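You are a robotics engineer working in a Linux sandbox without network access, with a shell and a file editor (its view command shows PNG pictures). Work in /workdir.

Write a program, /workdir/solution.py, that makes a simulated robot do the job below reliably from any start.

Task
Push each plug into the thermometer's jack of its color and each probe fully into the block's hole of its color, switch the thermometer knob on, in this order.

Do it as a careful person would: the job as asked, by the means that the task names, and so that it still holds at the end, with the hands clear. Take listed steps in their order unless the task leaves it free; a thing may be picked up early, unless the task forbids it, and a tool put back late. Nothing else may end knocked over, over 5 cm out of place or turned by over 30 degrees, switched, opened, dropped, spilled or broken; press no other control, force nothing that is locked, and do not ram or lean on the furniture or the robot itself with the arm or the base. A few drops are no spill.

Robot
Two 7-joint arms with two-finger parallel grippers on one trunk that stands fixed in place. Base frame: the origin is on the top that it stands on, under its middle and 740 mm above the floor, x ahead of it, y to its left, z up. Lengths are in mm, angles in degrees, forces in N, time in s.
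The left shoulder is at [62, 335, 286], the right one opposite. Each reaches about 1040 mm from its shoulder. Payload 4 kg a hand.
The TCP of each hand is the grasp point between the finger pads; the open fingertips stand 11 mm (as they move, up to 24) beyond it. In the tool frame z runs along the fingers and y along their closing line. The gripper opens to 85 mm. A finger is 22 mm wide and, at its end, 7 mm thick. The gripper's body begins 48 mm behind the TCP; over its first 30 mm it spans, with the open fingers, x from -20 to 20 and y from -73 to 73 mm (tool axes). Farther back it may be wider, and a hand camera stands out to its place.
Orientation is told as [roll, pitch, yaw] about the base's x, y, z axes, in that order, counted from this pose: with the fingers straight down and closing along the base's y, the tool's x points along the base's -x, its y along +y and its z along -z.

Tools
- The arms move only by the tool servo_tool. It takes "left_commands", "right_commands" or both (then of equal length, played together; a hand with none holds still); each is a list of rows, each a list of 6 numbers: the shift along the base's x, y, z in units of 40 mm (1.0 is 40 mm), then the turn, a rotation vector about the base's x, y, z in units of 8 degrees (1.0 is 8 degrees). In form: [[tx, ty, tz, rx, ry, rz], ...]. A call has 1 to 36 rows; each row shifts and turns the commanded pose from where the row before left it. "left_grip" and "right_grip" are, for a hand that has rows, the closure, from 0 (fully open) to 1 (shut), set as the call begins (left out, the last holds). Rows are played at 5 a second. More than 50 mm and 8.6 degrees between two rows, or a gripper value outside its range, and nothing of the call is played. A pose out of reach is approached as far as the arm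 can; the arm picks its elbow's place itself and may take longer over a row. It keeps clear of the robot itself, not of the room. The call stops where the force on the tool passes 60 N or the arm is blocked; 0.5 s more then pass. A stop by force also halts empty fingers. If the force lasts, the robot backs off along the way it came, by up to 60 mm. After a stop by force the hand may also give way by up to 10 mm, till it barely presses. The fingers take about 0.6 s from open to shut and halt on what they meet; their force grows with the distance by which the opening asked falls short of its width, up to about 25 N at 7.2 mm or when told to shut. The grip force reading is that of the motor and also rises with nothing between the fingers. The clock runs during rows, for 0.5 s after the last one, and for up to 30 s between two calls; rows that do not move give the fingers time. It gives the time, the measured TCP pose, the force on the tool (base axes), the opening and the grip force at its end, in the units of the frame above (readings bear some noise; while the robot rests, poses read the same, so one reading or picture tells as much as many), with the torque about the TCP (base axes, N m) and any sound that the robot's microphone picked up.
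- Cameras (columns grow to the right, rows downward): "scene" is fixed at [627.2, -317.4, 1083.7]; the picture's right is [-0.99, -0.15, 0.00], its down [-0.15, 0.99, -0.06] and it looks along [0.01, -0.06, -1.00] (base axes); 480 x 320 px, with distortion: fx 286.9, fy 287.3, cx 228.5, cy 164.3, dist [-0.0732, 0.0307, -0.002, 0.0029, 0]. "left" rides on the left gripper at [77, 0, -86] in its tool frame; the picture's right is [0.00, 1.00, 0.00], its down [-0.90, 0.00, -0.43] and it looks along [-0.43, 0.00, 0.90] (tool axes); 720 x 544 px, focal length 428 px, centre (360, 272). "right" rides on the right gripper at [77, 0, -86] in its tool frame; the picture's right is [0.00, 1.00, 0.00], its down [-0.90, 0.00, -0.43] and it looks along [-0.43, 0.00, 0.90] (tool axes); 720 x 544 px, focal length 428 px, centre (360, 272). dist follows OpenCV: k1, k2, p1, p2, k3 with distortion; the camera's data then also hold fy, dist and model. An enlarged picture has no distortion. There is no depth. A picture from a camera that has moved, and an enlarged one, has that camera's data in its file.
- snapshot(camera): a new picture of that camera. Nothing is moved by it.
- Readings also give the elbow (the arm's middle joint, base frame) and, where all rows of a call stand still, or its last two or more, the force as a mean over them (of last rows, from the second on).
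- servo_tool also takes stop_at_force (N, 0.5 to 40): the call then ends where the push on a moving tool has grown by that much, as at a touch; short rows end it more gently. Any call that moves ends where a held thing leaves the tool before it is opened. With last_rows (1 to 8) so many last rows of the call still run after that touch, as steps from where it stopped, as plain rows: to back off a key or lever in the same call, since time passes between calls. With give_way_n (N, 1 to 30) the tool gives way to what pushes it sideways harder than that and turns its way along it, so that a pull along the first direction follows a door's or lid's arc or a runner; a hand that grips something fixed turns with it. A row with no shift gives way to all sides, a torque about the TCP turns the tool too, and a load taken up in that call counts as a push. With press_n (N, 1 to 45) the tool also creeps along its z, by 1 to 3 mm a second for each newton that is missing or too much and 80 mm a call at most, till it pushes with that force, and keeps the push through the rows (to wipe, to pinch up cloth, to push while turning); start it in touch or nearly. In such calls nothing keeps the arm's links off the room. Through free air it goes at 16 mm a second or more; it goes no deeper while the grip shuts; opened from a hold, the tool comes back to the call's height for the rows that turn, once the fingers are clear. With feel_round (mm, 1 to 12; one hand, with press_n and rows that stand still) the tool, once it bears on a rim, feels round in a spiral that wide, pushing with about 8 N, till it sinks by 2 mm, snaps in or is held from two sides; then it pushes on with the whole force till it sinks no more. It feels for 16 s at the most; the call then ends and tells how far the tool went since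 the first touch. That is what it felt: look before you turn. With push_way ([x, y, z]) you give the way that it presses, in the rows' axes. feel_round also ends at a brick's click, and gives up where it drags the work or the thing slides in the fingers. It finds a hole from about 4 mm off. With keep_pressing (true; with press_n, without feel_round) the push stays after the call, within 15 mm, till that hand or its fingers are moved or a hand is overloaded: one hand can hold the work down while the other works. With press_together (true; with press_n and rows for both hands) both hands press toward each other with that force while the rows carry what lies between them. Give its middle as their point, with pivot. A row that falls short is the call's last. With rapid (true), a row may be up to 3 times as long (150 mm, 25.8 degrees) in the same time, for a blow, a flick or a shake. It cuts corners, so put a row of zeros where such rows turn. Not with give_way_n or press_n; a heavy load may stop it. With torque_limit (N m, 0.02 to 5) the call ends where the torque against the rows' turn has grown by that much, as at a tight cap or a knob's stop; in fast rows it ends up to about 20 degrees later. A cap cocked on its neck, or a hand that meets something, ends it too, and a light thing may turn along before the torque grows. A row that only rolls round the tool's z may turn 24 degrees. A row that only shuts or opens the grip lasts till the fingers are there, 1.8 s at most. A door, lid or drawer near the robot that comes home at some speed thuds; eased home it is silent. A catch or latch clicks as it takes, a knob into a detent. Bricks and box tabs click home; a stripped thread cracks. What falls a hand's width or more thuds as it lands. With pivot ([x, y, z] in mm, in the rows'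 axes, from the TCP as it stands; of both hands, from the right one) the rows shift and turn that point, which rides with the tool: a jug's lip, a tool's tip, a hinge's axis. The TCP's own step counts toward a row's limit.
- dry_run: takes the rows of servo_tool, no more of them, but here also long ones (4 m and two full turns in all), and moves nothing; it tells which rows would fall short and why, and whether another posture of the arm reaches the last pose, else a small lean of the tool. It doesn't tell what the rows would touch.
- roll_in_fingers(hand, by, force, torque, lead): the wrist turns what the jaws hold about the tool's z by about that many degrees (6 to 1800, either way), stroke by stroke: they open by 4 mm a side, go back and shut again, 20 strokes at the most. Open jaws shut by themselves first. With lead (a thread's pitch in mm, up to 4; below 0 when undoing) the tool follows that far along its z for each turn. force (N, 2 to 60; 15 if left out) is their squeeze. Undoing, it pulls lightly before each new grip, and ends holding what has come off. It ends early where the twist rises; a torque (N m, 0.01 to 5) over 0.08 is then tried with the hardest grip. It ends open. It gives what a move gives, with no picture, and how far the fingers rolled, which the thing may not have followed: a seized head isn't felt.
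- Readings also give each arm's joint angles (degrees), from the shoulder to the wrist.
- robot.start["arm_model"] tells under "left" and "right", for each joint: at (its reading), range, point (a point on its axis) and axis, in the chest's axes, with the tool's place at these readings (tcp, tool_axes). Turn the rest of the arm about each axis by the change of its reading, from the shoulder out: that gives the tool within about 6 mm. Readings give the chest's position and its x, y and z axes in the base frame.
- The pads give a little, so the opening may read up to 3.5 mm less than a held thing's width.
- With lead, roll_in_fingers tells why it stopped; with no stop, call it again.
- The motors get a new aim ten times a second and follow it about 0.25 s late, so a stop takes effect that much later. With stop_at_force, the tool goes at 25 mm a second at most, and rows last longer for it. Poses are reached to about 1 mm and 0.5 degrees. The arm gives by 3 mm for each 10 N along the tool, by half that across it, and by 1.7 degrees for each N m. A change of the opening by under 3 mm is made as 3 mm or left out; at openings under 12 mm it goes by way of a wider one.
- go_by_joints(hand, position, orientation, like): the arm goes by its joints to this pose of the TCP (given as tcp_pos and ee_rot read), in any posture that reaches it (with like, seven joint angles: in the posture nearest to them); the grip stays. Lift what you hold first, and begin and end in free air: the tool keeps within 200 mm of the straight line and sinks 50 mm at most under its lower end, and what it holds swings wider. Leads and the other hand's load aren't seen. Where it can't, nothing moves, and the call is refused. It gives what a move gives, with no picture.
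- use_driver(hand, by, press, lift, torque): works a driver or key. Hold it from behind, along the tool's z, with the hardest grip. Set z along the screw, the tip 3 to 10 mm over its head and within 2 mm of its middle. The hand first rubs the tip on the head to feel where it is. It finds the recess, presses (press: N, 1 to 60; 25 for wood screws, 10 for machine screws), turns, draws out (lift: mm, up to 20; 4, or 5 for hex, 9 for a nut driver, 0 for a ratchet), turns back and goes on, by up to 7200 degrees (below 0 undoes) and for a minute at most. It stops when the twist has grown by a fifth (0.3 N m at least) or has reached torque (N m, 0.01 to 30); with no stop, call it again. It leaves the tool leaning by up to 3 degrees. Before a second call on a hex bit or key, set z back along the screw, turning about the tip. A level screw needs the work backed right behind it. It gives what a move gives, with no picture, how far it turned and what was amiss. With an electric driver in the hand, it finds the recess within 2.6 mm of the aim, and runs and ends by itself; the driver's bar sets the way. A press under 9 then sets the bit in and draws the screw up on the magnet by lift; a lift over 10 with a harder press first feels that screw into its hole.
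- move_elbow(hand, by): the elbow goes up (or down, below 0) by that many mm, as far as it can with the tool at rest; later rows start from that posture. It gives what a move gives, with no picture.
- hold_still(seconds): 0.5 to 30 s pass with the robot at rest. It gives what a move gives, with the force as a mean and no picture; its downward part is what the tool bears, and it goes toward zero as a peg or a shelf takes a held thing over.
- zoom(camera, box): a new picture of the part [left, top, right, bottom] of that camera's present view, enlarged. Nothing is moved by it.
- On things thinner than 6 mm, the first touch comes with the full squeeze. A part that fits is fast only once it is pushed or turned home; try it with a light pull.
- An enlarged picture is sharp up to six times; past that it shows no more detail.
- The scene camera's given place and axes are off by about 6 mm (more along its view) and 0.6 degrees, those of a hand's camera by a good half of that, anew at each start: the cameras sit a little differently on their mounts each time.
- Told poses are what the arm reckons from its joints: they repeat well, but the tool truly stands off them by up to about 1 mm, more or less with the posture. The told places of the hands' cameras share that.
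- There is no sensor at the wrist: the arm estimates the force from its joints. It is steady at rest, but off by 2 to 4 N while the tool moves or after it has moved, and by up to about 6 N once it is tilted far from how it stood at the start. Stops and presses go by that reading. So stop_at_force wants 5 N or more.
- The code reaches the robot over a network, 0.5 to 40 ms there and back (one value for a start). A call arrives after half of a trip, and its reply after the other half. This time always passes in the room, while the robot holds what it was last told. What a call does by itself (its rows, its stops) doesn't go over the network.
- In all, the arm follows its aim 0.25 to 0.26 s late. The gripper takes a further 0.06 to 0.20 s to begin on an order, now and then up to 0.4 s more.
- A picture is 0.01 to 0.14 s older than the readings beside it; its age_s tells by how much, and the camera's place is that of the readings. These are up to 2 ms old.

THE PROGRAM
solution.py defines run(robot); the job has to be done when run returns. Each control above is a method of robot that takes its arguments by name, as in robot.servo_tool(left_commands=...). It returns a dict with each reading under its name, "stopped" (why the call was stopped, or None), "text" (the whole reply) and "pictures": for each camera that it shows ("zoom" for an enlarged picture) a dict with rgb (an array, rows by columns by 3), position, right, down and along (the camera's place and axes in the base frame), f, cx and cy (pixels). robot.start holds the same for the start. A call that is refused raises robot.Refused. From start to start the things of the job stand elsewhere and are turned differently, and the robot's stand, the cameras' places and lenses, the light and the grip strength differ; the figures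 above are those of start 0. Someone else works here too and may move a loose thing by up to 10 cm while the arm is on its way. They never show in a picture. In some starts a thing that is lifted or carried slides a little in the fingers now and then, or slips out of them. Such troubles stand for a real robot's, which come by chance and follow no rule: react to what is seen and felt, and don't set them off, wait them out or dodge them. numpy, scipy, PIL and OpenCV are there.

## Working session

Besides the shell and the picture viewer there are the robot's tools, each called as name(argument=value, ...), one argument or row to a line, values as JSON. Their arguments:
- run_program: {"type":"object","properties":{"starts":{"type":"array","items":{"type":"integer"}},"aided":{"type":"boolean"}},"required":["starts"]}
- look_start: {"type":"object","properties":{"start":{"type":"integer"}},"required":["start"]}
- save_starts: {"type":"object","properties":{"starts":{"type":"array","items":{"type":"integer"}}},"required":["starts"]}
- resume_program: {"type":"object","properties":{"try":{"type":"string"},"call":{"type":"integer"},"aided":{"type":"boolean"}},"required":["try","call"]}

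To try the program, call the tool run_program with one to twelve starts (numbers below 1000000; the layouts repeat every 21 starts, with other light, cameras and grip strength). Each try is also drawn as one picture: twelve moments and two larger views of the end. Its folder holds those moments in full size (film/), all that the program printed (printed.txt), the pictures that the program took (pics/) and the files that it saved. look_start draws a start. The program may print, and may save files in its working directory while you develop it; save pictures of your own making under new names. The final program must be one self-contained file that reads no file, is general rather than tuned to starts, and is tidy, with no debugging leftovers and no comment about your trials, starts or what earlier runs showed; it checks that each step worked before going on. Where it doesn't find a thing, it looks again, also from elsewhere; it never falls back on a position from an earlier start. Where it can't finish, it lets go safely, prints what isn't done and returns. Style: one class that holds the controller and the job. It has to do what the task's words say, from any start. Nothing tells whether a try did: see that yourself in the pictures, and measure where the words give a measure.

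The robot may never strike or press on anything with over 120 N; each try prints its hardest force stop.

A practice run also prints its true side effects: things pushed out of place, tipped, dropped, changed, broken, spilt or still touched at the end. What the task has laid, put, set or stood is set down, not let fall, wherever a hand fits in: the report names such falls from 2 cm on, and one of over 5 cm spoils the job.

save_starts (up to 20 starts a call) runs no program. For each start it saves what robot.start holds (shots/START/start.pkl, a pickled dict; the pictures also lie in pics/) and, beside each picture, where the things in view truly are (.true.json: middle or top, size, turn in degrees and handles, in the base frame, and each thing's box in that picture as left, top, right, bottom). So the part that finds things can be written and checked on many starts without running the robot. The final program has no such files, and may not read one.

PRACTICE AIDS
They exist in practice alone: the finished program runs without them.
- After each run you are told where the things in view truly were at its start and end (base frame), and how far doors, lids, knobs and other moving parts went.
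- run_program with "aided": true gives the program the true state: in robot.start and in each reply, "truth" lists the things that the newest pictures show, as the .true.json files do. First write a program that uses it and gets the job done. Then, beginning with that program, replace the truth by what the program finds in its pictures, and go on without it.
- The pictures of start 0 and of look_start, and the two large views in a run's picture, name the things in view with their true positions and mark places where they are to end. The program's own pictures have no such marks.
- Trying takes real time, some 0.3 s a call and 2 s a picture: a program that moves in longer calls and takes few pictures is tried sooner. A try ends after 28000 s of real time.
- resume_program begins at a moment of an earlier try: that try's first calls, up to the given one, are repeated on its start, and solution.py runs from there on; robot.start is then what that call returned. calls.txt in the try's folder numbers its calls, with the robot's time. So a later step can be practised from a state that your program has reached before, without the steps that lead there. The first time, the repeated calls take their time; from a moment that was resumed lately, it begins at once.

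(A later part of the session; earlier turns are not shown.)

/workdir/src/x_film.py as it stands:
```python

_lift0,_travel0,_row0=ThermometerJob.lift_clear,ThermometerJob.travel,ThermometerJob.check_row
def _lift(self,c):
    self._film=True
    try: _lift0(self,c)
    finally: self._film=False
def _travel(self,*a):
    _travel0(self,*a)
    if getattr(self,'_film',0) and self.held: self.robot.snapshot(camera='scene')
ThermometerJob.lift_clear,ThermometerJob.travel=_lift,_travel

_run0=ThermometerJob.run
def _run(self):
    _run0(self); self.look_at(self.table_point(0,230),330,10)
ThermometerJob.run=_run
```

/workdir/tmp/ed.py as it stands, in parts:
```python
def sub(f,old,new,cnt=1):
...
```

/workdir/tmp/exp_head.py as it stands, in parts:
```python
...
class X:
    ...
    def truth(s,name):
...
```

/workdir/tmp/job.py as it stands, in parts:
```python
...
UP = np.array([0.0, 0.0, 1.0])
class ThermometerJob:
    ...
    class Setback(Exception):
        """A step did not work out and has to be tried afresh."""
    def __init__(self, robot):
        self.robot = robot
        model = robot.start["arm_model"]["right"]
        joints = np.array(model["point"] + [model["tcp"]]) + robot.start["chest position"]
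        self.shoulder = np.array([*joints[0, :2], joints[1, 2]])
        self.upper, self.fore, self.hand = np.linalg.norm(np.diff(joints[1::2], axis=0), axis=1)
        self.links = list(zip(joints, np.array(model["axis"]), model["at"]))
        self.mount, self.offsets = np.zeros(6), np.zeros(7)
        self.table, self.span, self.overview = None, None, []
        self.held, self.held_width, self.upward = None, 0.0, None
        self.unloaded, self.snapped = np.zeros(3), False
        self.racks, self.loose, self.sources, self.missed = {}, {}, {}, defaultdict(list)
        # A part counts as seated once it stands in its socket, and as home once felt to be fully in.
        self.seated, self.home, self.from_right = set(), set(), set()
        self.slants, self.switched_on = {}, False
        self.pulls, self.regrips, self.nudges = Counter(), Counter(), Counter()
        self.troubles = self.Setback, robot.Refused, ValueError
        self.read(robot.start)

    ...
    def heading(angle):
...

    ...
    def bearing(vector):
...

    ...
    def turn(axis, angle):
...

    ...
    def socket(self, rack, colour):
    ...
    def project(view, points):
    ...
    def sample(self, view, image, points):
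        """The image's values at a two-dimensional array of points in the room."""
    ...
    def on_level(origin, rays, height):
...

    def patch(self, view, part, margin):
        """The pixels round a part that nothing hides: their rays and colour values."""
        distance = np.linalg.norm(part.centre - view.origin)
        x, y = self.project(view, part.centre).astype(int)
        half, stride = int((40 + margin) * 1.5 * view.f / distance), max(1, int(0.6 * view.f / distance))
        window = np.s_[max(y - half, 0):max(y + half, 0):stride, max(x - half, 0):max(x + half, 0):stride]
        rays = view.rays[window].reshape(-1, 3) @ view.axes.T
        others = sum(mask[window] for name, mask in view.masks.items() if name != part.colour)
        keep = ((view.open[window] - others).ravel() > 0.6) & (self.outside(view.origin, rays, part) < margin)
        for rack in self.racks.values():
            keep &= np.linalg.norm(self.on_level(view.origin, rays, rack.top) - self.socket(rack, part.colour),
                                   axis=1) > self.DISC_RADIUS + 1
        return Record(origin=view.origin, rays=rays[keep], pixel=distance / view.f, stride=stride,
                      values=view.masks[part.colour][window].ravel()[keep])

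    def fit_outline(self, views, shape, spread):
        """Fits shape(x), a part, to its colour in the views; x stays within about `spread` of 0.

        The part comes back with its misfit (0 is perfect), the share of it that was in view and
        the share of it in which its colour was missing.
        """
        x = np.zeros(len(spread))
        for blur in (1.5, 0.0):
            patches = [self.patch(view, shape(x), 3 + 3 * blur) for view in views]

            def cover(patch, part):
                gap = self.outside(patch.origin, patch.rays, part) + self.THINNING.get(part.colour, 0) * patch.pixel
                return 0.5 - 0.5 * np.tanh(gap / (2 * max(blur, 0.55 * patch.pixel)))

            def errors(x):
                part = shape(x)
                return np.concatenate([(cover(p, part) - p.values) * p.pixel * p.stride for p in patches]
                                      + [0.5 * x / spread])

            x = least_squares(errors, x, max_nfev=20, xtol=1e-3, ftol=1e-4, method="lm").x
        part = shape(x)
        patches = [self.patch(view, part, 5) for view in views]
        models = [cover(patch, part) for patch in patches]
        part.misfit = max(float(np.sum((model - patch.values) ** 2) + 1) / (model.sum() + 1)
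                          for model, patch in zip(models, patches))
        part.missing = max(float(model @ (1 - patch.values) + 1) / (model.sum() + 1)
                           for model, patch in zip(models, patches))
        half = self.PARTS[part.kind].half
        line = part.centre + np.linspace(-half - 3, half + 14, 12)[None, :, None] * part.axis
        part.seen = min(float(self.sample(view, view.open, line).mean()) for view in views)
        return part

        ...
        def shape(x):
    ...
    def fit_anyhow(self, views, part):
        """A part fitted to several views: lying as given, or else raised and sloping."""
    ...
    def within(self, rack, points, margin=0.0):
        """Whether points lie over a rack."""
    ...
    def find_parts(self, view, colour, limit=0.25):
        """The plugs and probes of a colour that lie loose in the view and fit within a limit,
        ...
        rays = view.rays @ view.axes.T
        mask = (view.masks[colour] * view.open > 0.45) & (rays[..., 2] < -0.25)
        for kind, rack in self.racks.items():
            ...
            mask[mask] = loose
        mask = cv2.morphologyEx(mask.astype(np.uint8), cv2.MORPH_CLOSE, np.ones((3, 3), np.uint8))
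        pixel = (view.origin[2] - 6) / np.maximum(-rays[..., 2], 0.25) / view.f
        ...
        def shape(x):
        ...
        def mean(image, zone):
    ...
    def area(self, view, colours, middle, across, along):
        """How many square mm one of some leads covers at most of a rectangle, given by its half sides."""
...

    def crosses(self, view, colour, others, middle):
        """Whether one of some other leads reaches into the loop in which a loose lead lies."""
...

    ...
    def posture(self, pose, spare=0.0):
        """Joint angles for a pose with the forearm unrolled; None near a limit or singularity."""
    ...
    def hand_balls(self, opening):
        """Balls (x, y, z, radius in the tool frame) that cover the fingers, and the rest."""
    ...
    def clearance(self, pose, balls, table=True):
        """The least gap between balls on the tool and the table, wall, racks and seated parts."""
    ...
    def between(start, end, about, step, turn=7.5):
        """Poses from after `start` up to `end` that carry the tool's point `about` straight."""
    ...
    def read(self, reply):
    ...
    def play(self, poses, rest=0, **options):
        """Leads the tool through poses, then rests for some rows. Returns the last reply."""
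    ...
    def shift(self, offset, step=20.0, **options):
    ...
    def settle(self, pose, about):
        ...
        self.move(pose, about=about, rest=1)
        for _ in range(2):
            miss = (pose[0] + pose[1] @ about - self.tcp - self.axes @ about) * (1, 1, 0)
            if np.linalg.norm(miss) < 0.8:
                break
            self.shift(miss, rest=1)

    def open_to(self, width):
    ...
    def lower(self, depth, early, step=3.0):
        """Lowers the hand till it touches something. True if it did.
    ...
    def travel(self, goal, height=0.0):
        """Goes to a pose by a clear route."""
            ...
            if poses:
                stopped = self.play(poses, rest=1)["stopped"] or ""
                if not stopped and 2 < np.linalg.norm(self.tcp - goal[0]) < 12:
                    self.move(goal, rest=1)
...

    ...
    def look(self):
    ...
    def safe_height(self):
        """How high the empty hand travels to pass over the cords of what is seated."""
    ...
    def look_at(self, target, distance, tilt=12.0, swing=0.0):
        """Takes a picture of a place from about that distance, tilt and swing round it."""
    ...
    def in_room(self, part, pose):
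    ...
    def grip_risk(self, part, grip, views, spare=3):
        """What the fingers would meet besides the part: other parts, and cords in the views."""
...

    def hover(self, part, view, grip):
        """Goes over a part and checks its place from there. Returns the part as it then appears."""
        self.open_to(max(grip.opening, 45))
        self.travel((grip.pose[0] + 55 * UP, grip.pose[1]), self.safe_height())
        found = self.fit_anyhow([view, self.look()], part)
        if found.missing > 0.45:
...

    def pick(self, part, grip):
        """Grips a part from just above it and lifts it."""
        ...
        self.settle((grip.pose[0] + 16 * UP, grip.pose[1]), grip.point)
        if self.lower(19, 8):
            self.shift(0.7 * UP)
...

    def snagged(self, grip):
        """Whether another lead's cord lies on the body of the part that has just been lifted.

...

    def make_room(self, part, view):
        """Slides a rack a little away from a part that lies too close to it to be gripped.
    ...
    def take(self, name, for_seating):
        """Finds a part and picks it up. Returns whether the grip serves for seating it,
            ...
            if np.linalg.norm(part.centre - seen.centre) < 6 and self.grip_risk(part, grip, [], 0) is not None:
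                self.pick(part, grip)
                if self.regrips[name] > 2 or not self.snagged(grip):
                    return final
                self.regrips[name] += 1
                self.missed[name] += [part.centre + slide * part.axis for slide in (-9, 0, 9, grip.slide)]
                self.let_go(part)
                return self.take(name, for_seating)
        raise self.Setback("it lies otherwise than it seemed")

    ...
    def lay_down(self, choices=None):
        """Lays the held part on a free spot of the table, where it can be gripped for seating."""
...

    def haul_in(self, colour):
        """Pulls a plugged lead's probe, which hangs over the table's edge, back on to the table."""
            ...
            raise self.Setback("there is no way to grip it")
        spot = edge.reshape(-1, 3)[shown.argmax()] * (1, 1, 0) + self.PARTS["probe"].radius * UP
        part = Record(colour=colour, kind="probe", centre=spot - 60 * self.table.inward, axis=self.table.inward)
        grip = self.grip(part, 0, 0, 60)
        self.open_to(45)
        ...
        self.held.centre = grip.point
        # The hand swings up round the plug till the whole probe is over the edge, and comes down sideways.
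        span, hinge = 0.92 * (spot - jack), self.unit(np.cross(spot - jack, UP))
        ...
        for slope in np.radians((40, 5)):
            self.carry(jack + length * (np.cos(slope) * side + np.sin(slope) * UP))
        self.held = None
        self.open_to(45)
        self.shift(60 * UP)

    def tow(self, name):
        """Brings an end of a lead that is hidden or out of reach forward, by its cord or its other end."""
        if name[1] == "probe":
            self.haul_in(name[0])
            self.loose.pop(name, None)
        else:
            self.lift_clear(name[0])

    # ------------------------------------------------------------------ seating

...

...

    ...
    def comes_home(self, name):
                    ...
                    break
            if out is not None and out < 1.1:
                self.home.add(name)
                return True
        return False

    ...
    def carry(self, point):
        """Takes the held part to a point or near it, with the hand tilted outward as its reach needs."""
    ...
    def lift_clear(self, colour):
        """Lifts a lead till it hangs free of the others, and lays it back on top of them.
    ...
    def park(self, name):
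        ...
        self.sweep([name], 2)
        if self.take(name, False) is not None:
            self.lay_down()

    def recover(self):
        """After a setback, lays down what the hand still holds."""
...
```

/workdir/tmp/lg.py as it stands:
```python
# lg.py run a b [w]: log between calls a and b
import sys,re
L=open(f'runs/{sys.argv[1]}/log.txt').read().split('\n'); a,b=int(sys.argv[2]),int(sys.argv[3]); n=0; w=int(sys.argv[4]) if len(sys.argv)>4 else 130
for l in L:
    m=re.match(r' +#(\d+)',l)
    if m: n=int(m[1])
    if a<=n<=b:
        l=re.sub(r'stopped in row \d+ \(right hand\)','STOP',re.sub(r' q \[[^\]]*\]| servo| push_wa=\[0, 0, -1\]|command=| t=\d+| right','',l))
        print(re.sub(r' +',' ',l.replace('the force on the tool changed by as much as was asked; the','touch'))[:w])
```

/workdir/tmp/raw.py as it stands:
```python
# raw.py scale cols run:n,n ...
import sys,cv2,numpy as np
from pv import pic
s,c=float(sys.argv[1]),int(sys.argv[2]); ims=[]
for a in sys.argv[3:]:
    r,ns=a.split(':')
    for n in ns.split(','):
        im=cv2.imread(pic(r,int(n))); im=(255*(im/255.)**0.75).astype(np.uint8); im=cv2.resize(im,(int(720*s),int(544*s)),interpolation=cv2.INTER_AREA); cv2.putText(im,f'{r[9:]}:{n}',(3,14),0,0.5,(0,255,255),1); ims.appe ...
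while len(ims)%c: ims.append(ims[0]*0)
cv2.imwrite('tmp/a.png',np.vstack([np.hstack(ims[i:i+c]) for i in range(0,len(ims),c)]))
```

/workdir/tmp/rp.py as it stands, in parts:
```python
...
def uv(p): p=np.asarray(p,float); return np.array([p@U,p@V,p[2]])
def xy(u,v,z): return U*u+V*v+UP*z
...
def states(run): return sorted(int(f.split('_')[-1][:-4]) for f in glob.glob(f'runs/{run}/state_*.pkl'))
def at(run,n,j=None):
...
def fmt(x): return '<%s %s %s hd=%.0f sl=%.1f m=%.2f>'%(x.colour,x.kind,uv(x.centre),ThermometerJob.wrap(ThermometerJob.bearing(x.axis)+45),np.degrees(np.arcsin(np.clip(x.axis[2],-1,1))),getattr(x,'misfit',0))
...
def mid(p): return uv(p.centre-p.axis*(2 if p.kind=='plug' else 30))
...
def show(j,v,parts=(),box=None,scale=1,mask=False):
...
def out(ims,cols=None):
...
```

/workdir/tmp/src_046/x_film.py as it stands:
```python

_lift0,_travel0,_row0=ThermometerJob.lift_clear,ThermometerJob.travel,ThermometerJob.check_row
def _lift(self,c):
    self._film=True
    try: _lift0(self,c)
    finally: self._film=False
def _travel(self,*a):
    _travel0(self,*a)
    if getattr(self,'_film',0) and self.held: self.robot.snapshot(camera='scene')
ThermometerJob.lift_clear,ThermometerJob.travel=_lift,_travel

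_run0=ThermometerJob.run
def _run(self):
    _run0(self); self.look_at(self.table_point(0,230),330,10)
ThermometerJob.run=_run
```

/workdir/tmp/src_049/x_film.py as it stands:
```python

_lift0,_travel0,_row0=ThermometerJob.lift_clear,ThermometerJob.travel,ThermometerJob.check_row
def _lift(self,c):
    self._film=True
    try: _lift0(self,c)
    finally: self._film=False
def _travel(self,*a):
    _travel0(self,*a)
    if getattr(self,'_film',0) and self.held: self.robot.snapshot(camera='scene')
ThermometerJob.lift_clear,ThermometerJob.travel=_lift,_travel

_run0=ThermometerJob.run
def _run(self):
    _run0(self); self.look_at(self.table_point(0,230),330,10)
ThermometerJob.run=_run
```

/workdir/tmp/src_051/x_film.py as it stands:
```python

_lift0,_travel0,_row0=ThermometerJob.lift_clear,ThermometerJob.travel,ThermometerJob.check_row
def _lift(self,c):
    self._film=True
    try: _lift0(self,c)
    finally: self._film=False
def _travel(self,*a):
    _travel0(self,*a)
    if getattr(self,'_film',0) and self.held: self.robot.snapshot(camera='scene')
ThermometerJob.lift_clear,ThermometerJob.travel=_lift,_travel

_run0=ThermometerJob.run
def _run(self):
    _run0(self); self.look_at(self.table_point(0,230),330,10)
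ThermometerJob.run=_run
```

```bash
cd /workdir && export PYTHONPATH=$PYTHONPATH:tmp && cp tmp/job.py tmp/job_old.py && cat tmp/ed.py | head -20 && cat > tmp/e52.py <<'E'
from ed import *
sub(C,'''        others = sum(mask[window] for name, mask in view.masks.items() if name != part.colour)
        keep =''','''        values = view.masks[part.colour][window].ravel()
        others = sum(mask[window] for name, mask in view.masks.items() if name != part.colour)
        keep =''')
between(C,'''            keep &= np.linalg.norm(self.on_level(view.origin, rays, rack.top) - self.socket(rack, part.colour),''','''    def fit_outline''',
'''            on_top = self.on_level(view.origin, rays, rack.top)
            keep &= np.linalg.norm(on_top - self.socket(rack, part.colour), axis=1) > self.DISC_RADIUS + 1
            keep &= ~self.within(rack, on_top) | (values > 0.5) | (part.centre[2] > rack.top)
        return Record(origin=view.origin, rays=rays[keep], pixel=distance / view.f, stride=stride, values=values[keep])

''')
between(C,'''        part.misfit = max(float(np.sum((model - patch.values)''','''        half = self.PARTS[part.kind].half
        line = part.centre + np.linspace(-half - 3''',
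'''        areas = [model.sum() * (patch.pixel * patch.stride) ** 2 for model, patch in zip(models, patches)]
        telling = [(model, patch.values) for model, patch, area in zip(models, patches, areas) if area >= max(areas) / 3]
        part.misfit = max(float(np.sum((model - values) ** 2) + 1) / (model.sum() + 1) for model, values in telling)
        part.missing = max(float(model @ (1 - values) + 1) / (model.sum() + 1) for model, values in telling)
''')
sub(C,'''    def crosses(self''','''    def trace_cord(self, view, part):
        """Follows a lying part's cord as far as it shows. Gives the length from the part's middle
        so far, the point reached and the cord's direction there."""
        start = self.PARTS[part.kind].half + 14
        point, yaw = part.centre + start * part.axis, self.bearing(part.axis)
        shown = np.maximum(view.masks[part.colour], 0.4 * np.max(list(view.masks.values()), 0))
        for length in np.arange(start + 8, 200, 8):
            turns = np.arange(-40, 41, 5)
            ahead = point - 4 * UP + np.arange(3, 20)[:, None] * self.heading(yaw + turns)[:, None]
            scores = self.sample(view, shown, ahead).mean(1) - np.abs(turns) / 300
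            if scores.max() < 0.3:
                return
            yaw += turns[scores.argmax()]
            point = point + 8 * self.heading(yaw)
            yield length, point, self.heading(yaw)

    def crosses(self''')
sub(J,'''        self.open_to(max(grip.opening, 45))
        self.travel((grip.pose[0] + 55 * UP, grip.pose[1]), self.safe_height())
        found =''','''        self.go_over(grip)
        found =''')
sub(J,'''    def hover(self, part, view, grip):''','''    def go_over(self, grip):
        """Brings the hand over a grip, with the fingers apart enough to see between them if there is room."""
        above = grip.pose[0] + 55 * UP, grip.pose[1]
        self.open_to(max(grip.opening, 45 * (self.clearance(above, np.vstack(self.hand_balls(45))) > 4)))
        self.travel(above, self.safe_height())

    def hover(self, part, view, grip):''')
sub(J,'if self.lower(19, 8):','if self.lower(19, 12.5):')
between(J,'    def snagged(self, grip):','    def make_room',
'''    def snagged(self, view):
        """Whether another lead's cord lies on the body of the part that has just been lifted.

        A gleam on the body can pass for another colour, but a cord also shows round it.
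        """
        size, part = self.PARTS[self.held.kind], self.in_room(self.held, view.tool)
        on, near, around = (self.area(view, self.COLOURS.keys() - {part.colour}, part.centre,
                                      (size.radius + wider) * self.axes[:, 1], (size.half + longer) * part.axis)
                            for wider, longer in ((-0.5, -3), (1, 15), (38, 45)))
        return on > 40 and around > near + 50

    def unhook(self, view):
        """Draws a probe that has just been lifted back lengthwise if a cord lies over its needle."""
        part = self.in_room(self.held, view.tool)
        if part.kind == "probe" and self.area(view, self.COLOURS.keys() - {part.colour}, part.centre - 55 * part.axis,
                                              1.5 * self.axes[:, 1], 35 * part.axis) > 12:
            with suppress(self.Setback):
                self.travel((self.tcp + 75 * part.axis + 30 * UP, self.axes))

''')
sub(J,'''                self.pick(part, grip)
                if self.regrips[name] > 2 or not self.snagged(grip):
                    return final
''','''                self.pick(part, grip)
                if grip.slide > self.PARTS[part.kind].half:
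                    return final
                view = self.look()
                if self.regrips[name] > 2 or not self.snagged(view):
                    self.unhook(view)
                    return final
''')
between(J,'''        spot = edge.reshape(-1, 3)[shown.argmax()]''','''        # The hand swings up round''',
'''        spot = edge.reshape(-1, 3)[shown.argmax()] * (1, 1, 0) + self.PARTS["probe"].radius * UP
        self.pick_cord(*self.cord_grip((colour, "probe"), spot, self.table.inward))
''')
sub(J,'''            self.carry(jack + length * (np.cos(slope) * side + np.sin(slope) * UP))
        self.held = None
        self.open_to(45)
        self.shift(60 * UP)
''','''            self.carry(jack + length * (np.cos(slope) * side + np.sin(slope) * UP))
        self.release_cord()
''')
sub(J,'''    def haul_in(self, colour):''','''    def cord_grip(self, name, point, way, lean=0, twist=0):
        """A grip on a cord that runs through a point, with a part that stands in for the cord."""
        part = Record(colour=name[0], kind=name[1], centre=point - 60 * way, axis=way)
        return part, self.grip(part, lean, twist, 60)

    def pick_cord(self, part, grip):
        self.go_over(grip)
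        self.pick(part, grip)
        self.held.centre = grip.point

    def release_cord(self):
        self.held = None
        self.open_to(25)
        self.shift(-30 * self.axes[:, 2] + 45 * UP)

    def drag_out(self, name):
        """Drags a plugged lead's probe into the open by its cord. False if that cannot be gripped."""
        probe, jack = self.loose[name], self.socket(self.racks["plug"], name[0]) + 40 * UP
        view, options = self.look_at(probe.centre + 90 * probe.axis, 280, 0), []
        for (length, point, way), lean, twist in product(self.trace_cord(view, probe), (0, -25, 25), (0, 180)):
            part, grip = self.cord_grip(name, point, way, lean, twist)
            risk = self.grip_risk(part, grip, [view])
            if risk is not None:
                options.append((risk + length / 3 + abs(lean) / 5, len(options), length, part, grip))
        for _, _, length, part, grip in sorted(options):
            for distance, bend in product(range(180, 59, -30), (0, -15, 15, -30, 30, -45, 45)):
                pull = self.turn(UP, bend) @ part.axis * distance
                path = grip.spot + np.outer(np.linspace(0.2, 1, 12), pull)
                end = grip.pose[0] + pull + 25 * UP, grip.pose[1]
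                if (np.linalg.norm(path[-1] - jack) + length < self.LEAD - 110 and self.posture(end, 6) is not None
                        and 50 < (path[-1] - self.table.front) @ self.table.inward < self.TABLE_DEPTH - 60
                        and not any(self.within(rack, path, 12).any() for rack in self.racks.values())):
                    self.pick_cord(part, grip)
                    self.travel(end)
                    self.release_cord()
                    return True
        return False

    def haul_in(self, colour):''')
sub(J,'''        if name[1] == "probe":
            self.haul_in(name[0])
            self.loose.pop(name, None)
        else:
            self.lift_clear(name[0])
''','''        if name[1] == "plug":
            self.lift_clear(name[0])
        elif not (name in self.loose and self.drag_out(name)):
            self.haul_in(name[0])
        self.loose.pop((name[0], "probe"), None)
''')
sub(J,'''            if out is not None and out < 1.1:
                self.home.add(name)
''','''            # The arm's own error shifts all such readings alike.
            if out is not None and out < 1.1 + np.median(self.felt):
                self.felt.append(out)
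                self.home.add(name)
''')
sub(I,"self.slants, self.switched_on = {}, False","self.slants, self.felt, self.switched_on = {}, [0.0], False")
sub(D,'''                stopped = self.play(poses, rest=1)["stopped"] or ""
''','''                before, stopped = self.force, self.play(poses, rest=1)["stopped"] or ""
                if np.linalg.norm(self.force - before) > 14 or "passed its limit" in stopped:
                    self.shift(30 * UP)
                    raise self.Setback("the hand has met something on its way")
''')
E
python tmp/e52.py && ./build.sh x_film.py; grep -n "_ENTER\|_EXIT" src/z_dev.py | cut -c1-600
```

```text
def sub(f,old,new,cnt=1):
    s=open(f).read(); assert s.count(old)>=1,(f,old); open(f,'w').write(s.replace(old,new) if cnt==0 else s.replace(old,new,cnt))
def between(f,a,b,new):
    s=open(f).read(); i=s.index(a); k=s.index(b,i) if b else len(s); open(f,'w').write(s[:i]+new+s[k:])
H,I,G,C,D,J,Z=['/workdir/src/'+n for n in 'a_head.py a2_init.py b_geom.py c_see.py d_move.py e_job.py z_dev.py'.split()]
2058 ../solution.py
39:        if name in _ENTER: LOG('>',name,_fmt(a))
47:        elif name in _EXIT:
61:_ENTER="make_room haul_in lift_clear survey examine park let_go push_on_end turn_part grip_standing take_out check_row clear_socket sweep brush draw_out inspect hover pick lay_down seat install switch_on tow go_home".split()
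62:_EXIT='make_room snagged entangled arch_side draw_out inspect examine push_on_end find_point choose_grip fit_held calibrate find_hole cords_near standing_out find_knob enter hover lead_order'.split()
63:for _n in set(_ENTER+_EXIT+['look','look_closely','touch_top']):
```

```bash
cd /workdir && export PYTHONPATH=$PYTHONPATH:tmp && cat > tmp/e53.py <<'E'
from ed import *
between(J,'''        if name[1] == "plug":
            self.lift_clear(name[0])
        elif''','''    # ------------------------------------------------------------------ seating''','''        if name[1] == "plug":
            return self.lift_clear(name[0])
        if not (name in self.loose and self.drag_out(name)):
            self.haul_in(name[0])
        self.loose.pop(name, None)

''')
sub(J,'''        if self.take(name, False) is not None:
            self.lay_down()

    def recover''','''        for _ in range(2):
            if self.take(name, False) is not None:
                return self.lay_down()
            self.tow(name)

    def recover''')
sub(Z,'_ENTER="make_room','_ENTER="drag_out pick_cord make_room')
sub(Z,"_EXIT='make_room","_EXIT='drag_out make_room")
E
python tmp/e53.py && ./build.sh x_film.py; cat > tmp/t124.py <<'E'
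import re,glob,numpy as np
for f in sorted(glob.glob('runs/04[0-4]*_start*/log.txt')):
    prev=None
    for l in open(f):
        m=re.match(r' +#(\d+) +(\d+) (.*?)\[[^]]*\] F \[([^]]*)\]',l)
        if not m: continue
        F=np.array(m[4].split(),float)
        if prev is not None and not m[3].strip() and np.linalg.norm(F-prev)>10 and int(m[2])>2: print(f[5:-8],m[1],m[2],prev,F)
        prev=F
E
python tmp/t124.py | awk '{print}' | head -40
cat > tmp/t125.py <<'E'
from rp import *
import job_old
run='044_start141'
vs={n:at(run,n)[1] for n in (335,347,350)}
j,v=at(run,350)
g=j.find_parts(vs[335],'yellow',1.5)[0]
for sign in (1,-1):
    f=j.fit_anyhow([vs[335],vs[347],vs[350]],Record(colour='yellow',kind='probe',centre=g.centre,axis=sign*g.axis)); print(fmt(f),f.missing)
for n in (299,302,304,331,344,357): j,v=at(run,n); print(n,[fmt(p) for p in j.find_parts(v,'yellow',1.5)])
run='044_start140'; ims=[]
for n in (311,321,329):
    j,v=at(run,n); p=j.find_parts(v,'yellow',1.5); print(n,[fmt(q) for q in p])
    p=Record(colour='yellow',kind='probe',centre=xy(678.8,259.4,7),axis=j.heading(175-45.))
    im=show(j,v,[p])
    for L,pt,w in j.trace_cord(v,p): cv2.circle(im,tuple(j.project(v,pt-4*UP).astype(int).tolist()),2,(255,0,0),-1)
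    ims.append(im[50:400])
out(ims,2)
E
python tmp/t125.py
```

```text
2060 ../solution.py
<yellow probe [830.9 133.4   7. ] hd=103 sl=0.0 m=0.22> 0.23183896632470818
<yellow probe [829.5 139.5   7. ] hd=-77 sl=0.0 m=0.33> 0.30262669523681757
299 []
302 ['<yellow probe [830.  136.7   7. ] hd=106 sl=-0.0 m=0.25>']
304 ['<yellow probe [834.3 153.8   7. ] hd=-52 sl=0.0 m=0.34>', '<yellow probe [832.8 144.1   7. ] hd=-88 sl=0.0 m=0.34>', '<yellow probe [832.1 149.3   7. ] hd=112 sl=0.0 m=0.44>']
331 ['<yellow probe [826.2 153.9   7. ] hd=107 sl=0.0 m=0.26>']
344 ['<yellow probe [830.5 133.7   7. ] hd=104 sl=-0.0 m=0.09>']
357 ['<yellow probe [830.7 133.3   7. ] hd=103 sl=0.0 m=0.20>']
311 []
321 ['<yellow probe [675.1 259.8   7. ] hd=174 sl=0.0 m=0.23>']
329 []
```

View /workdir/tmp/a.png

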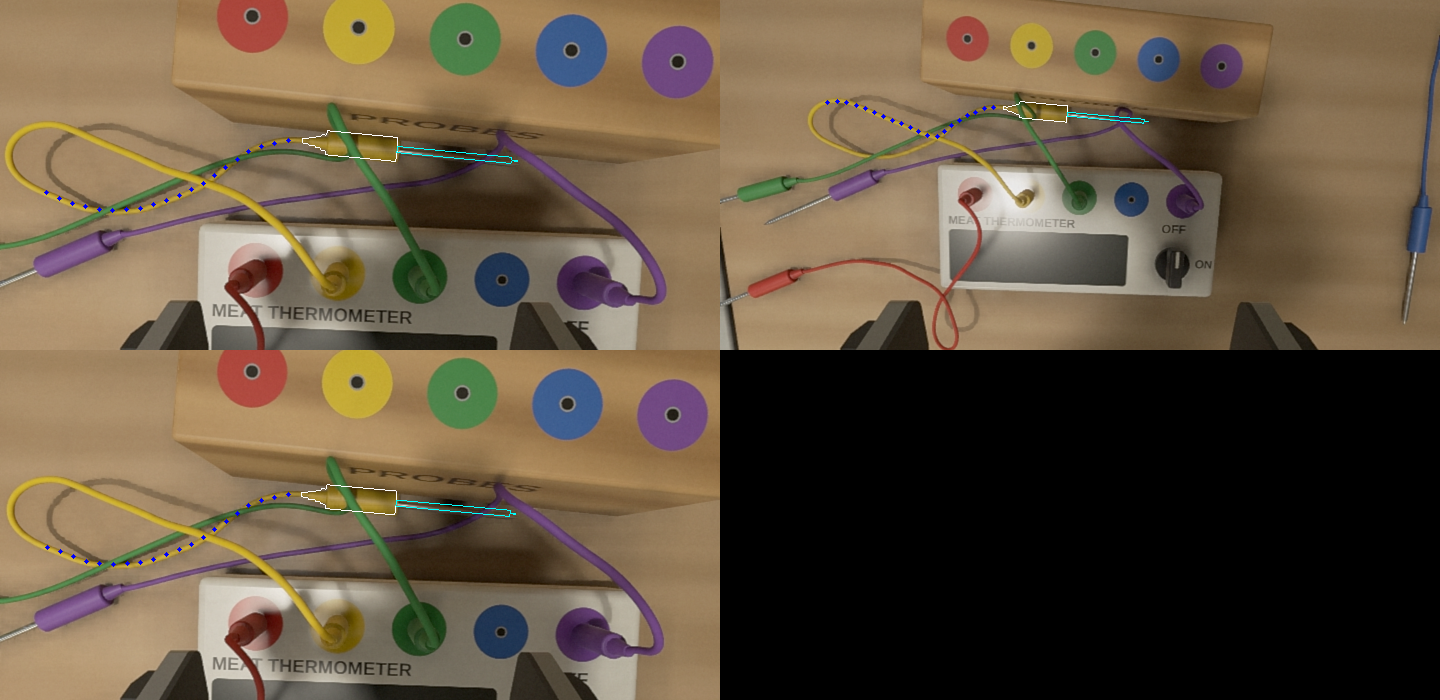

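```bash
cd /workdir && export PYTHONPATH=$PYTHONPATH:tmp && sed -i 's|mean(1) - np.abs(turns) / 300|mean(1) - (turns / 55) ** 2|' src/c_see.py && ./build.sh x_film.py; grep -m3 -n '#30[23] ' runs/044_start127/log.txt | cut -c1-250; cat > tmp/t126.py <<'E'
from rp import *
run='044_start140'; ims=[]
for n in (311,321):
    j,v=at(run,n)
    p=Record(colour='yellow',kind='probe',centre=xy(678.8,259.4,7),axis=j.heading(175-45.))
    im=show(j,v,[],mask=True)
    for L,pt,w in j.trace_cord(v,p): cv2.circle(im,tuple(j.project(v,pt-4*UP).astype(int).tolist()),1,(255,255,255),-1)
    ims.append(im[50:300])
out(ims,2)
E
python tmp/t126.py
```

```text
2060 ../solution.py
477:    #302 t=524 servo command=10 [838.4 239.2  93.6] q [-21  59 -15  56  -6  55  60] F [-2.4 -4.2 17.4] w 46.4 
478:    #303 t=524 servo command=2 [839.3 239.1  93. ] q [-21  59 -15  55  -6  56  60] F [-2.7 -6.9 29.9] w 47.7 
```

View /workdir/tmp/a.png

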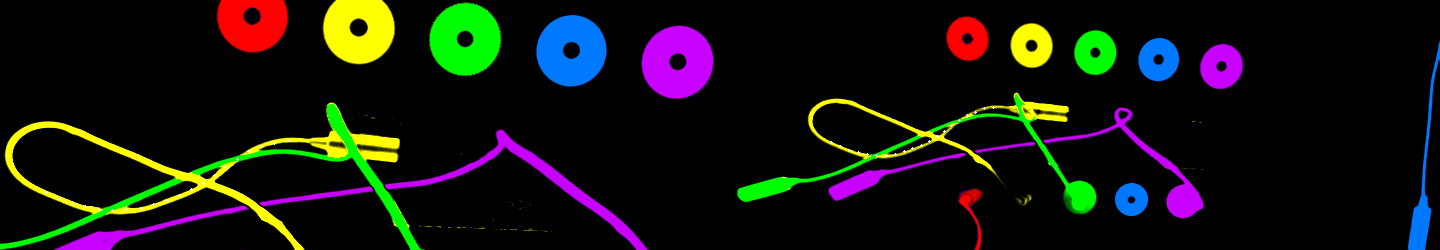

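```bash
cd /workdir && export PYTHONPATH=$PYTHONPATH:tmp && cat > tmp/t124.py <<'E'
import re,glob,numpy as np
for f in sorted(glob.glob('runs/04[0-4]*_start*/log.txt')):
    prev=None
    for l in open(f):
        m=re.match(r' +#(\d+) t=\d+ servo command=(\d+) (.*?)\[[^]]*\] q .* F \[([^]]*)\]',l)
        if not m: continue
        F=np.array(m[4].split(),float)
        if prev is not None and not m[3].strip() and np.linalg.norm(F-prev)>10 and int(m[2])>4: print(f[5:-8],m[1],m[2],prev,F)
        prev=F
E
python tmp/t124.py | head -30
sed 's|mask = cv2.morphologyEx(mask.astype(np.uint8), cv2.MORPH_CLOSE, np.ones((3, 3), np.uint8))|k = max(3, int(3.4 * view.f / view.origin[2]) \| 1); mask = cv2.morphologyEx(mask.astype(np.uint8), cv2.MORPH_CLOSE, np.ones((k, k), np.uint8))|' tmp/job.py > tmp/job_k.py
cat > tmp/t127.py <<'E'
from rp import *
import job_old,job_k,job
from multiprocessing import Pool
def one(a):
    run,n=a; res=[]
    j,v=at(run,n)
    for mod in (job_old,job,job_k):
        o=mod.ThermometerJob.__new__(mod.ThermometerJob); vars(o).update(vars(j)); ok=set();bad=[]
        for c in j.COLOURS:
            F={}
            for p in reversed(o.find_parts(v,c)): F[p.kind]=p
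            for p in F.values():
                t=j.truth.get(c+' '+p.kind)
                e=np.linalg.norm((mid(p)-uv(t['centre']))[:2]) if t else 99
                (ok.add((c,p.kind)) if e<7 else bad.append((c,p.kind,round(e),round(p.misfit,2))))
        res.append((ok,bad))
    return run,n,res
jobs=[]
for run in sorted(r.split('/')[1] for r in glob.glob('runs/044*_start*')):
    L=open(f'runs/{run}/log.txt').read().split('\n'); S=set(states(run)); on=False; ns=[]
    for l in L:
        if l.startswith(('> inspect','> sweep')): on=True
        elif l.startswith(('< inspect','> hover','> seat','> push','> clear','> check','> examine')): on=False
        m=re.match(r' +#(\d+) snap',l)
        if m and on and int(m[1]) in S: ns.append(int(m[1]))
    jobs+=[(run,n) for n in ns[:: 1 if len(ns)<45 else 3]]
print(len(jobs))
with Pool(2) as P: R=P.map(one,jobs,4)
for k in range(3): print(k,sum(len(r[2][k][0]) for r in R),sum(len(r[2][k][1]) for r in R))
for run,n,res in R:
    for k in (1,2):
        a,b=res[k-1],res[k]
        if a[0]-b[0] or len(b[1])>len(a[1]): print(k,run,n,'lost',a[0]-b[0],'bad',b[1])
E
OMP_NUM_THREADS=1 timeout 560 python tmp/t127.py
```

```text
040_start101 788 16 [-1.8 -2.3  8.4] [-7.  -6.  16.1]
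042_start93 749 14 [-0.8  1.2  1.4] [ -1.7   1.5 -10. ]
042_start93 751 11 [ -0.1   2.3 -11. ] [-2.4  1.8  0.6]
044_start127 302 10 [0.5 0.2 2. ] [-2.4 -4.2 17.4]
044_start127 304 5 [-2.7 -6.9 29.9] [0.1 0.  0.2]
044_start127 306 6 [0.1 0.  0.2] [-1.6 -3.2 16.7]
044_start127 308 5 [-4.  -6.2 28.1] [ 1.3 -0.1  1.2]
044_start127 313 6 [0.4 0.3 0.3] [-2.5 -2.8 17.4]
044_start127 315 5 [-1.6 -4.3 28.5] [1.6 0.1 0.9]
044_start127 317 6 [1.6 0.1 0.9] [-3.2 -2.9 17.9]
044_start127 319 5 [-5.3 -5.4 29. ] [1.3 0.5 0.7]
044_start127 329 10 [ 1.9 -0.3  1.8] [-0.5 -3.3 16.3]
044_start127 331 5 [-0.2 -5.3 27.7] [0.9 0.1 0.5]
044_start127 336 6 [0.8 0.5 1. ] [-1.6 -2.8 15.7]
419
0 1249 13
1 1251 17
2 1250 19
2 044_start126 725 lost {('purple', 'probe')} bad [('purple', 'probe', 247, np.float64(0.1))]
1 044_start128 365 lost set() bad [('red', 'probe', 196, np.float64(0.23))]
2 044_start130 208 lost {('yellow', 'probe')} bad [('blue', 'plug', 9, np.float64(0.22))]
2 044_start130 212 lost {('yellow', 'probe')} bad [('blue', 'plug', 10, np.float64(0.21))]
1 044_start130 299 lost set() bad [('yellow', 'probe', 64, np.float64(0.23))]
1 044_start131 171 lost set() bad [('red', 'plug', 42, np.float64(0.18)), ('yellow', 'probe', 63, np.float64(0.11))]
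2 044_start139 24 lost set() bad [('green', 'plug', 43, np.float64(0.19))]
1 044_start141 388 lost set() bad [('yellow', 'probe', 66, np.float64(0.16))]
2 044_start141 462 lost {('yellow', 'probe')} bad []
```

```bash
cd /workdir && export PYTHONPATH=$PYTHONPATH:tmp && cat > tmp/e54.py <<'E'
from ed import *
sub(C,'''    def patch(self, view, part, margin):
        """The pixels round a part that nothing hides: their rays and colour values."""''','''    def patch(self, view, part, margin, racks_hide):
        """The pixels round a part that nothing hides: their rays and colour values."""''')
sub(C,'''            keep &= ~self.within(rack, on_top) | (values > 0.5) | (part.centre[2] > rack.top)
''','''            if racks_hide and part.centre[2] < rack.top:
                keep &= ~self.within(rack, on_top) | (values > 0.5)
''')
sub(C,'''        the share of it in which its colour was missing.
        """
        x = np.zeros(len(spread))''','''        the share of it in which its colour was missing. Given several views, it may be partly
        hidden behind a rack.
        """
        x, several = np.zeros(len(spread)), len(views) > 1''')
sub(C,'self.patch(view, shape(x), 3 + 3 * blur)','self.patch(view, shape(x), 3 + 3 * blur, several)')
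sub(C,'self.patch(view, part, 5)','self.patch(view, part, 5, several)')
sub(D,'if np.linalg.norm(self.force - before) > 14 or','if np.linalg.norm(self.force) > np.linalg.norm(before) + 12 or')
E
python tmp/e54.py && grep -n "self.patch(" src/*.py; ./build.sh x_film.py; cat tmp/mk.py; cat src/x_one.py; python -c "
from rp import *
print([s for s in states('044_start140') if 290<s<345 or 590<s<650])"
```

```text
src/c_see.py:211:            patches = [self.patch(view, shape(x), 3 + 3 * blur, several) for view in views]
src/c_see.py:224:        patches = [self.patch(view, part, 5, several) for view in views]
2062 ../solution.py
# mk.py run state_n "held or None" "code": dev build that resumes with that state
import sys,pickle,os,glob
sys.argv[2]=max(k for k in (int(f.split('_')[-1][:-4]) for f in glob.glob(f'runs/{sys.argv[1]}/state_*.pkl')) if k<=int(sys.argv[2])); print('state',sys.argv[2])
s=pickle.load(open(f'runs/{sys.argv[1]}/state_{int(sys.argv[2]):03d}.pkl','rb')); s={k:s[k] for k in('mount','offsets','racks','seated','table','span','from_right','home','sources','slants') if k in s}
os.system('./build.sh x_one.py >/dev/null'); open('solution.py','a').write(f'\nSTATE={pickle.dumps(s)!r}\nHELD={sys.argv[3]}\nCODE={sys.argv[4]!r}\n')

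def _one(self):
    import pickle
    vars(self).update({k:v for k,v in pickle.loads(STATE).items() if k in('mount','offsets','racks','seated','table','span','from_right','home','sources','slants')})
    if HELD:
        self.held=self.in_tool(self.seated_part(*HELD),(self.tcp,self.axes)); self.held_width=2*self.PARTS[HELD[1]].radius; self.seated.discard(HELD); self.snapped=True
        self.upward=self.unit(UP*0+[-0.54,0,-0.84]); hole=self.socket(self.racks[HELD[1]],HELD[0])
    exec(CODE,{**globals(),**locals()})
ThermometerJob.run=_one
[292, 298, 307, 309, 311, 313, 315, 317, 319, 321, 323, 327, 329, 331, 334, 337, 340, 342, 344, 591, 603, 615, 618, 620, 622, 624, 626, 628, 630, 632, 635, 637, 639, 642, 644, 646, 649]
```

```bash
cd /workdir && export PYTHONPATH=$PYTHONPATH:tmp && python tmp/mk.py 044_start140 307 None "self.attempt(self.park,('yellow','probe')); self.open_wide(); self.look_at(self.table_point(-60,200),420,10)"; grep -n "" runs/044_start140/calls.txt | sed -n '303,308p' | cut -c1-120
```

```text
state 307
303:303 516.3 s servo_tool
304:304 518.2 s servo_tool
305:305 524.5 s servo_tool
306:306 527.2 s servo_tool
307:307 527.2 s snapshot
308:308 530.8 s servo_tool
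```

resume_program(
  try="044_start140",
  call=306,
  aided=true,
)

```text
start 140: the program ran to its end; ended at 702 s after 93 calls; force stops 0; side effects: none; picture: runs/045_start140/film.png
truly, at the start (base frame, mm): red lead middle [937.0, -425.0, 2.0]; red plug middle [874.0, -534.0, 6.0], turned -41.0 degrees; red probe middle [819.0, -531.0, 7.0], turned -41.0 degrees; yellow lead middle [816.0, -499.0, 2.0]; yellow plug middle [734.0, -599.0, 6.0], turned -69.0 degrees; yellow probe middle [686.0, -571.0, 7.0], turned -69.0 degrees; green lead middle [556.0, -89.0, 2.0]; green plug middle [482.0, -191.0, 6.0], turned -46.0 degrees; green probe middle [427.0, -184.0, 7.0], turned -46.0 degrees; blue lead middle [932.0, -526.0, 2.0]; blue plug middle [858.0, -628.0, 6.0], turned -46.0 degrees; blue probe middle [803.0, -621.0, 7.0], turned -46.0 degrees; purple lead middle [634.0, -128.0, 2.0]; purple plug middle [567.0, -236.0, 6.0], turned -45.0 degrees; purple probe middle [513.0, -230.0, 7.0], turned -45.0 degrees; thermometer knob middle [651.0, -460.0, 43.0], turned to 0.0 degrees (shut 0.0, open 90.0)
truly, at the end (base frame, mm): red lead middle [455.0, -317.0, 37.0]; red plug middle [516.0, -277.0, 46.0], turned -42.0 degrees; red probe middle [354.0, -217.0, 7.0], turned -108.0 degrees; yellow lead middle [501.0, -226.0, 24.0]; yellow plug middle [552.0, -297.0, 46.0], turned -43.0 degrees; yellow probe middle [638.0, -292.0, 7.0], turned 48.0 degrees; green lead middle [527.0, -212.0, 41.0]; green plug middle [589.0, -317.0, 46.0], turned -22.0 degrees; green probe middle [337.0, -108.0, 7.0], turned -123.0 degrees; blue lead middle [932.0, -526.0, 2.0]; blue plug middle [857.0, -628.0, 6.0], turned -46.0 degrees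; blue probe middle [804.0, -622.0, 7.0], turned -46.0 degrees; purple lead middle [639.0, -305.0, 39.0]; purple plug middle [663.0, -358.0, 46.0], turned -40.0 degrees; purple probe middle [466.0, -221.0, 7.0], turned 72.0 degrees; thermometer knob middle [633.0, -401.0, 43.0], turned to 0.0 degrees (shut 0.0, open 90.0)
truly, parts that move: thermometer knob turns from 0 (shut) to 90 (open) degrees: 0 at the start, 0 to 0 on the way, 0 at the end
real 135 s
```

```bash
cd /workdir && export PYTHONPATH=$PYTHONPATH:tmp && cat runs/045_start140/printed.txt | head; python tmp/lg.py 045_start140 0 999 150 | grep -vE 'truth|loose|go_home|snapshot' | grep -E -A9 '^(> tow|> drag|> pick_c|!!|< drag|< make)' | cut -c1-140 | head -90
```

```text
real 135 s
< make_room False
> tow ((yellow,probe))
> drag_out ((yellow,probe))
 #31 12 [588.5 215.8 183.4] F [ 0.1 -0.4 0.2] w 85.2 
> pick_cord (<yellow probe c=[627.7 255.9 7. ] hd=-155 sl=0>,<grip -25 180 60 r0 cost -1>)
 #33 3 grip=0.47 [588.4 215.7 183.3] F [ 0.1 -0.3 0.2] w 45.3 
 #34 14 [567.7 228.3 81.1] F [ 0.1 -1.6 0.2] w 45.3 
> pick (<yellow probe c=[627.7 255.9 7. ] hd=-155 sl=0>,<grip -25 180 60 r0 cost -1>)
 #35 3 grip=0.75 [567.7 228.3 81. ] F [ 0.1 -1.7 0.2] w 21.1 
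 #36 3 [569.2 227.4 42.5] F [ 0.3 -1.7 1.2] w 21.1 
 #37 2 [567.8 228.1 42.6] F [-0.4 -2.7 1. ] w 21.1 
 #38 7 stop_at=6 [568.4 229. 28.6] F [ 0.7 -2.1 3.4] w 21.1 STOP: touch 
 #39 1 [568.4 228.9 28.9] F [ 1.2 -1.9 2. ] w 21.1 
 #40 4 grip=1.0 [568.4 228.8 29.1] F [ 1.3 -2.1 1.4] w 2.5 
--
< drag_out True
> inspect ((yellow,probe))
> sweep (((yellow,probe)))
 #45 13 [619.7 91.2 345.4] F [ 0.7 -0.8 1.8] w 25.1 
 #47 10 [695. 179.1 326. ] F [-0. -2.1 0.9] w 25.1 
 #48 1 [695.2 179. 326. ] F [-0.8 -2.7 1.4] w 25.1 
 #49 move_ hand=right by=300 [695.2 179. 326.1] F [ 0.4 -2.6 0.8] w 25.1 
 #50 go_by hand=right positio=[618.7495985557752, -365.8765409989444, 325.9] orienta=[0.0, 42.00000000000001, 176.32681585497443] like=[-3.6
 #51 11 [683.7 187.7 144.1] F [-0.4 -0.1 2.4] w 25.1 
> sweep (((yellow,probe)))
--
< make_room False
> tow ((yellow,probe))
> drag_out ((yellow,probe))
 #74 18 [694.9 179.5 325.5] F [-1.1 -3. 0.5] w 25.1 
 #75 1 [694.9 179.5 325.5] F [-0.9 -3.2 0.3] w 25.1 
 #76 move_ hand=right by=300 [694.9 179.7 325.5] F [-1.3 -2.6 1.4] w 25.1 
 #77 go_by hand=right positio=[618.7532312587009, -365.81990943189277, 325.9] orienta=[0.0, 42.00000000000001, 176.33262195958457] like=[-3.
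 #78 11 [593.3 216.4 182.8] F [-0.4 -0.5 -0.2] w 25.1 
> pick_cord (<yellow probe c=[625.2 253.6 7. ] hd=-150 sl=0>,<grip -25 180 60 r0 cost -1>)
 #80 3 grip=0.47 [593.3 216.2 182.8] F [-0.4 -0.4 -0.1] w 45.3 
 #81 14 [568.2 221.3 81.4] F [-0.2 -1.1 0.9] w 45.3 
> pick (<yellow probe c=[625.2 253.6 7. ] hd=-150 sl=0>,<grip -25 180 60 r0 cost -1>)
 #82 3 grip=0.75 [567.8 221. 81.2] F [-0.1 -1.3 0.8] w 21.1 
 #83 3 [568.3 220.8 42.7] F [ 0.4 -1.1 2. ] w 21.1 
 #84 7 stop_at=6 [568.8 221.5 28.4] F [ 1.4 -1.3 3.7] w 21.1 STOP: touch 
 #85 1 [568.7 221.4 28.7] F [ 1.8 -1.1 2.4] w 21.1 
 #86 4 grip=1.0 [568.7 221.3 28.8] F [ 1.8 -1.1 2.1] w 0.9 
 #87 4 [567.9 221. 73.4] F [ 1.2 -2.2 -0.8] w 0.9 
--
< drag_out True
 #91 3 grip=0.0 [454.2 155.4 123.9] F [ 0.5 -1. 0.3] w 85.2 
 #92 13 [649.6 94.4 302. ] F [-1.5 -1.9 1.3] w 85.2 
```

```bash
cd /workdir && export PYTHONPATH=$PYTHONPATH:tmp && python tmp/lg.py 045_start140 39 46 150 | cut -c1-140;python tmp/lg.py 045_start140 86 91 150 | cut -c1-140; python tmp/raw.py 0.7 2 045_start140:32,46,79,93
```

```text
 #39 1 [568.4 228.9 28.9] F [ 1.2 -1.9 2. ] w 21.1 
 #40 4 grip=1.0 [568.4 228.8 29.1] F [ 1.3 -2.1 1.4] w 2.5 
 #41 4 [567.9 228.6 74. ] F [ 0.2 -1.5 -0.1] w 2.5 
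 #42 10 [433.6 164.5 51.2] F [ 0.1 -1.4 -0.6] w 1.9 
 #43 3 grip=0.71 [433.6 164.5 51.2] F [-0.1 -1.1 -0.6] w 25.1 
 #44 4 [421.4 158.7 122.9] F [ 0.7 -1. 0.2] w 25.1 
< drag_out True
> inspect ((yellow,probe))
> sweep (((yellow,probe)))
 #45 13 [619.7 91.2 345.4] F [ 0.7 -0.8 1.8] w 25.1 
 #46 snapshot
loose (<red probe c=[434. 108.9 7. ] hd=21 sl=0 m=0.06>,<yellow probe c=[684.3 259.5 7. ] hd=175 sl=-0 m=0.08>,<green probe c=[345.1 164.2 7
> go_home ()
 #86 4 grip=1.0 [568.7 221.3 28.8] F [ 1.8 -1.1 2.1] w 0.9 
 #87 4 [567.9 221. 73.4] F [ 1.2 -2.2 -0.8] w 0.9 
 #88 9 [465.6 161.6 52.3] F [ 0.8 -1.2 1.6] w 0.9 
 #89 3 grip=0.71 [465.6 161.6 52.2] F [-0. -1.4 1.6] w 24.8 
 #90 4 [454. 155.3 124.3] F [ 0.8 -1.1 0.9] w 24.8 
< drag_out True
 #91 3 grip=0.0 [454.2 155.4 123.9] F [ 0.5 -1. 0.3] w 85.2 
```

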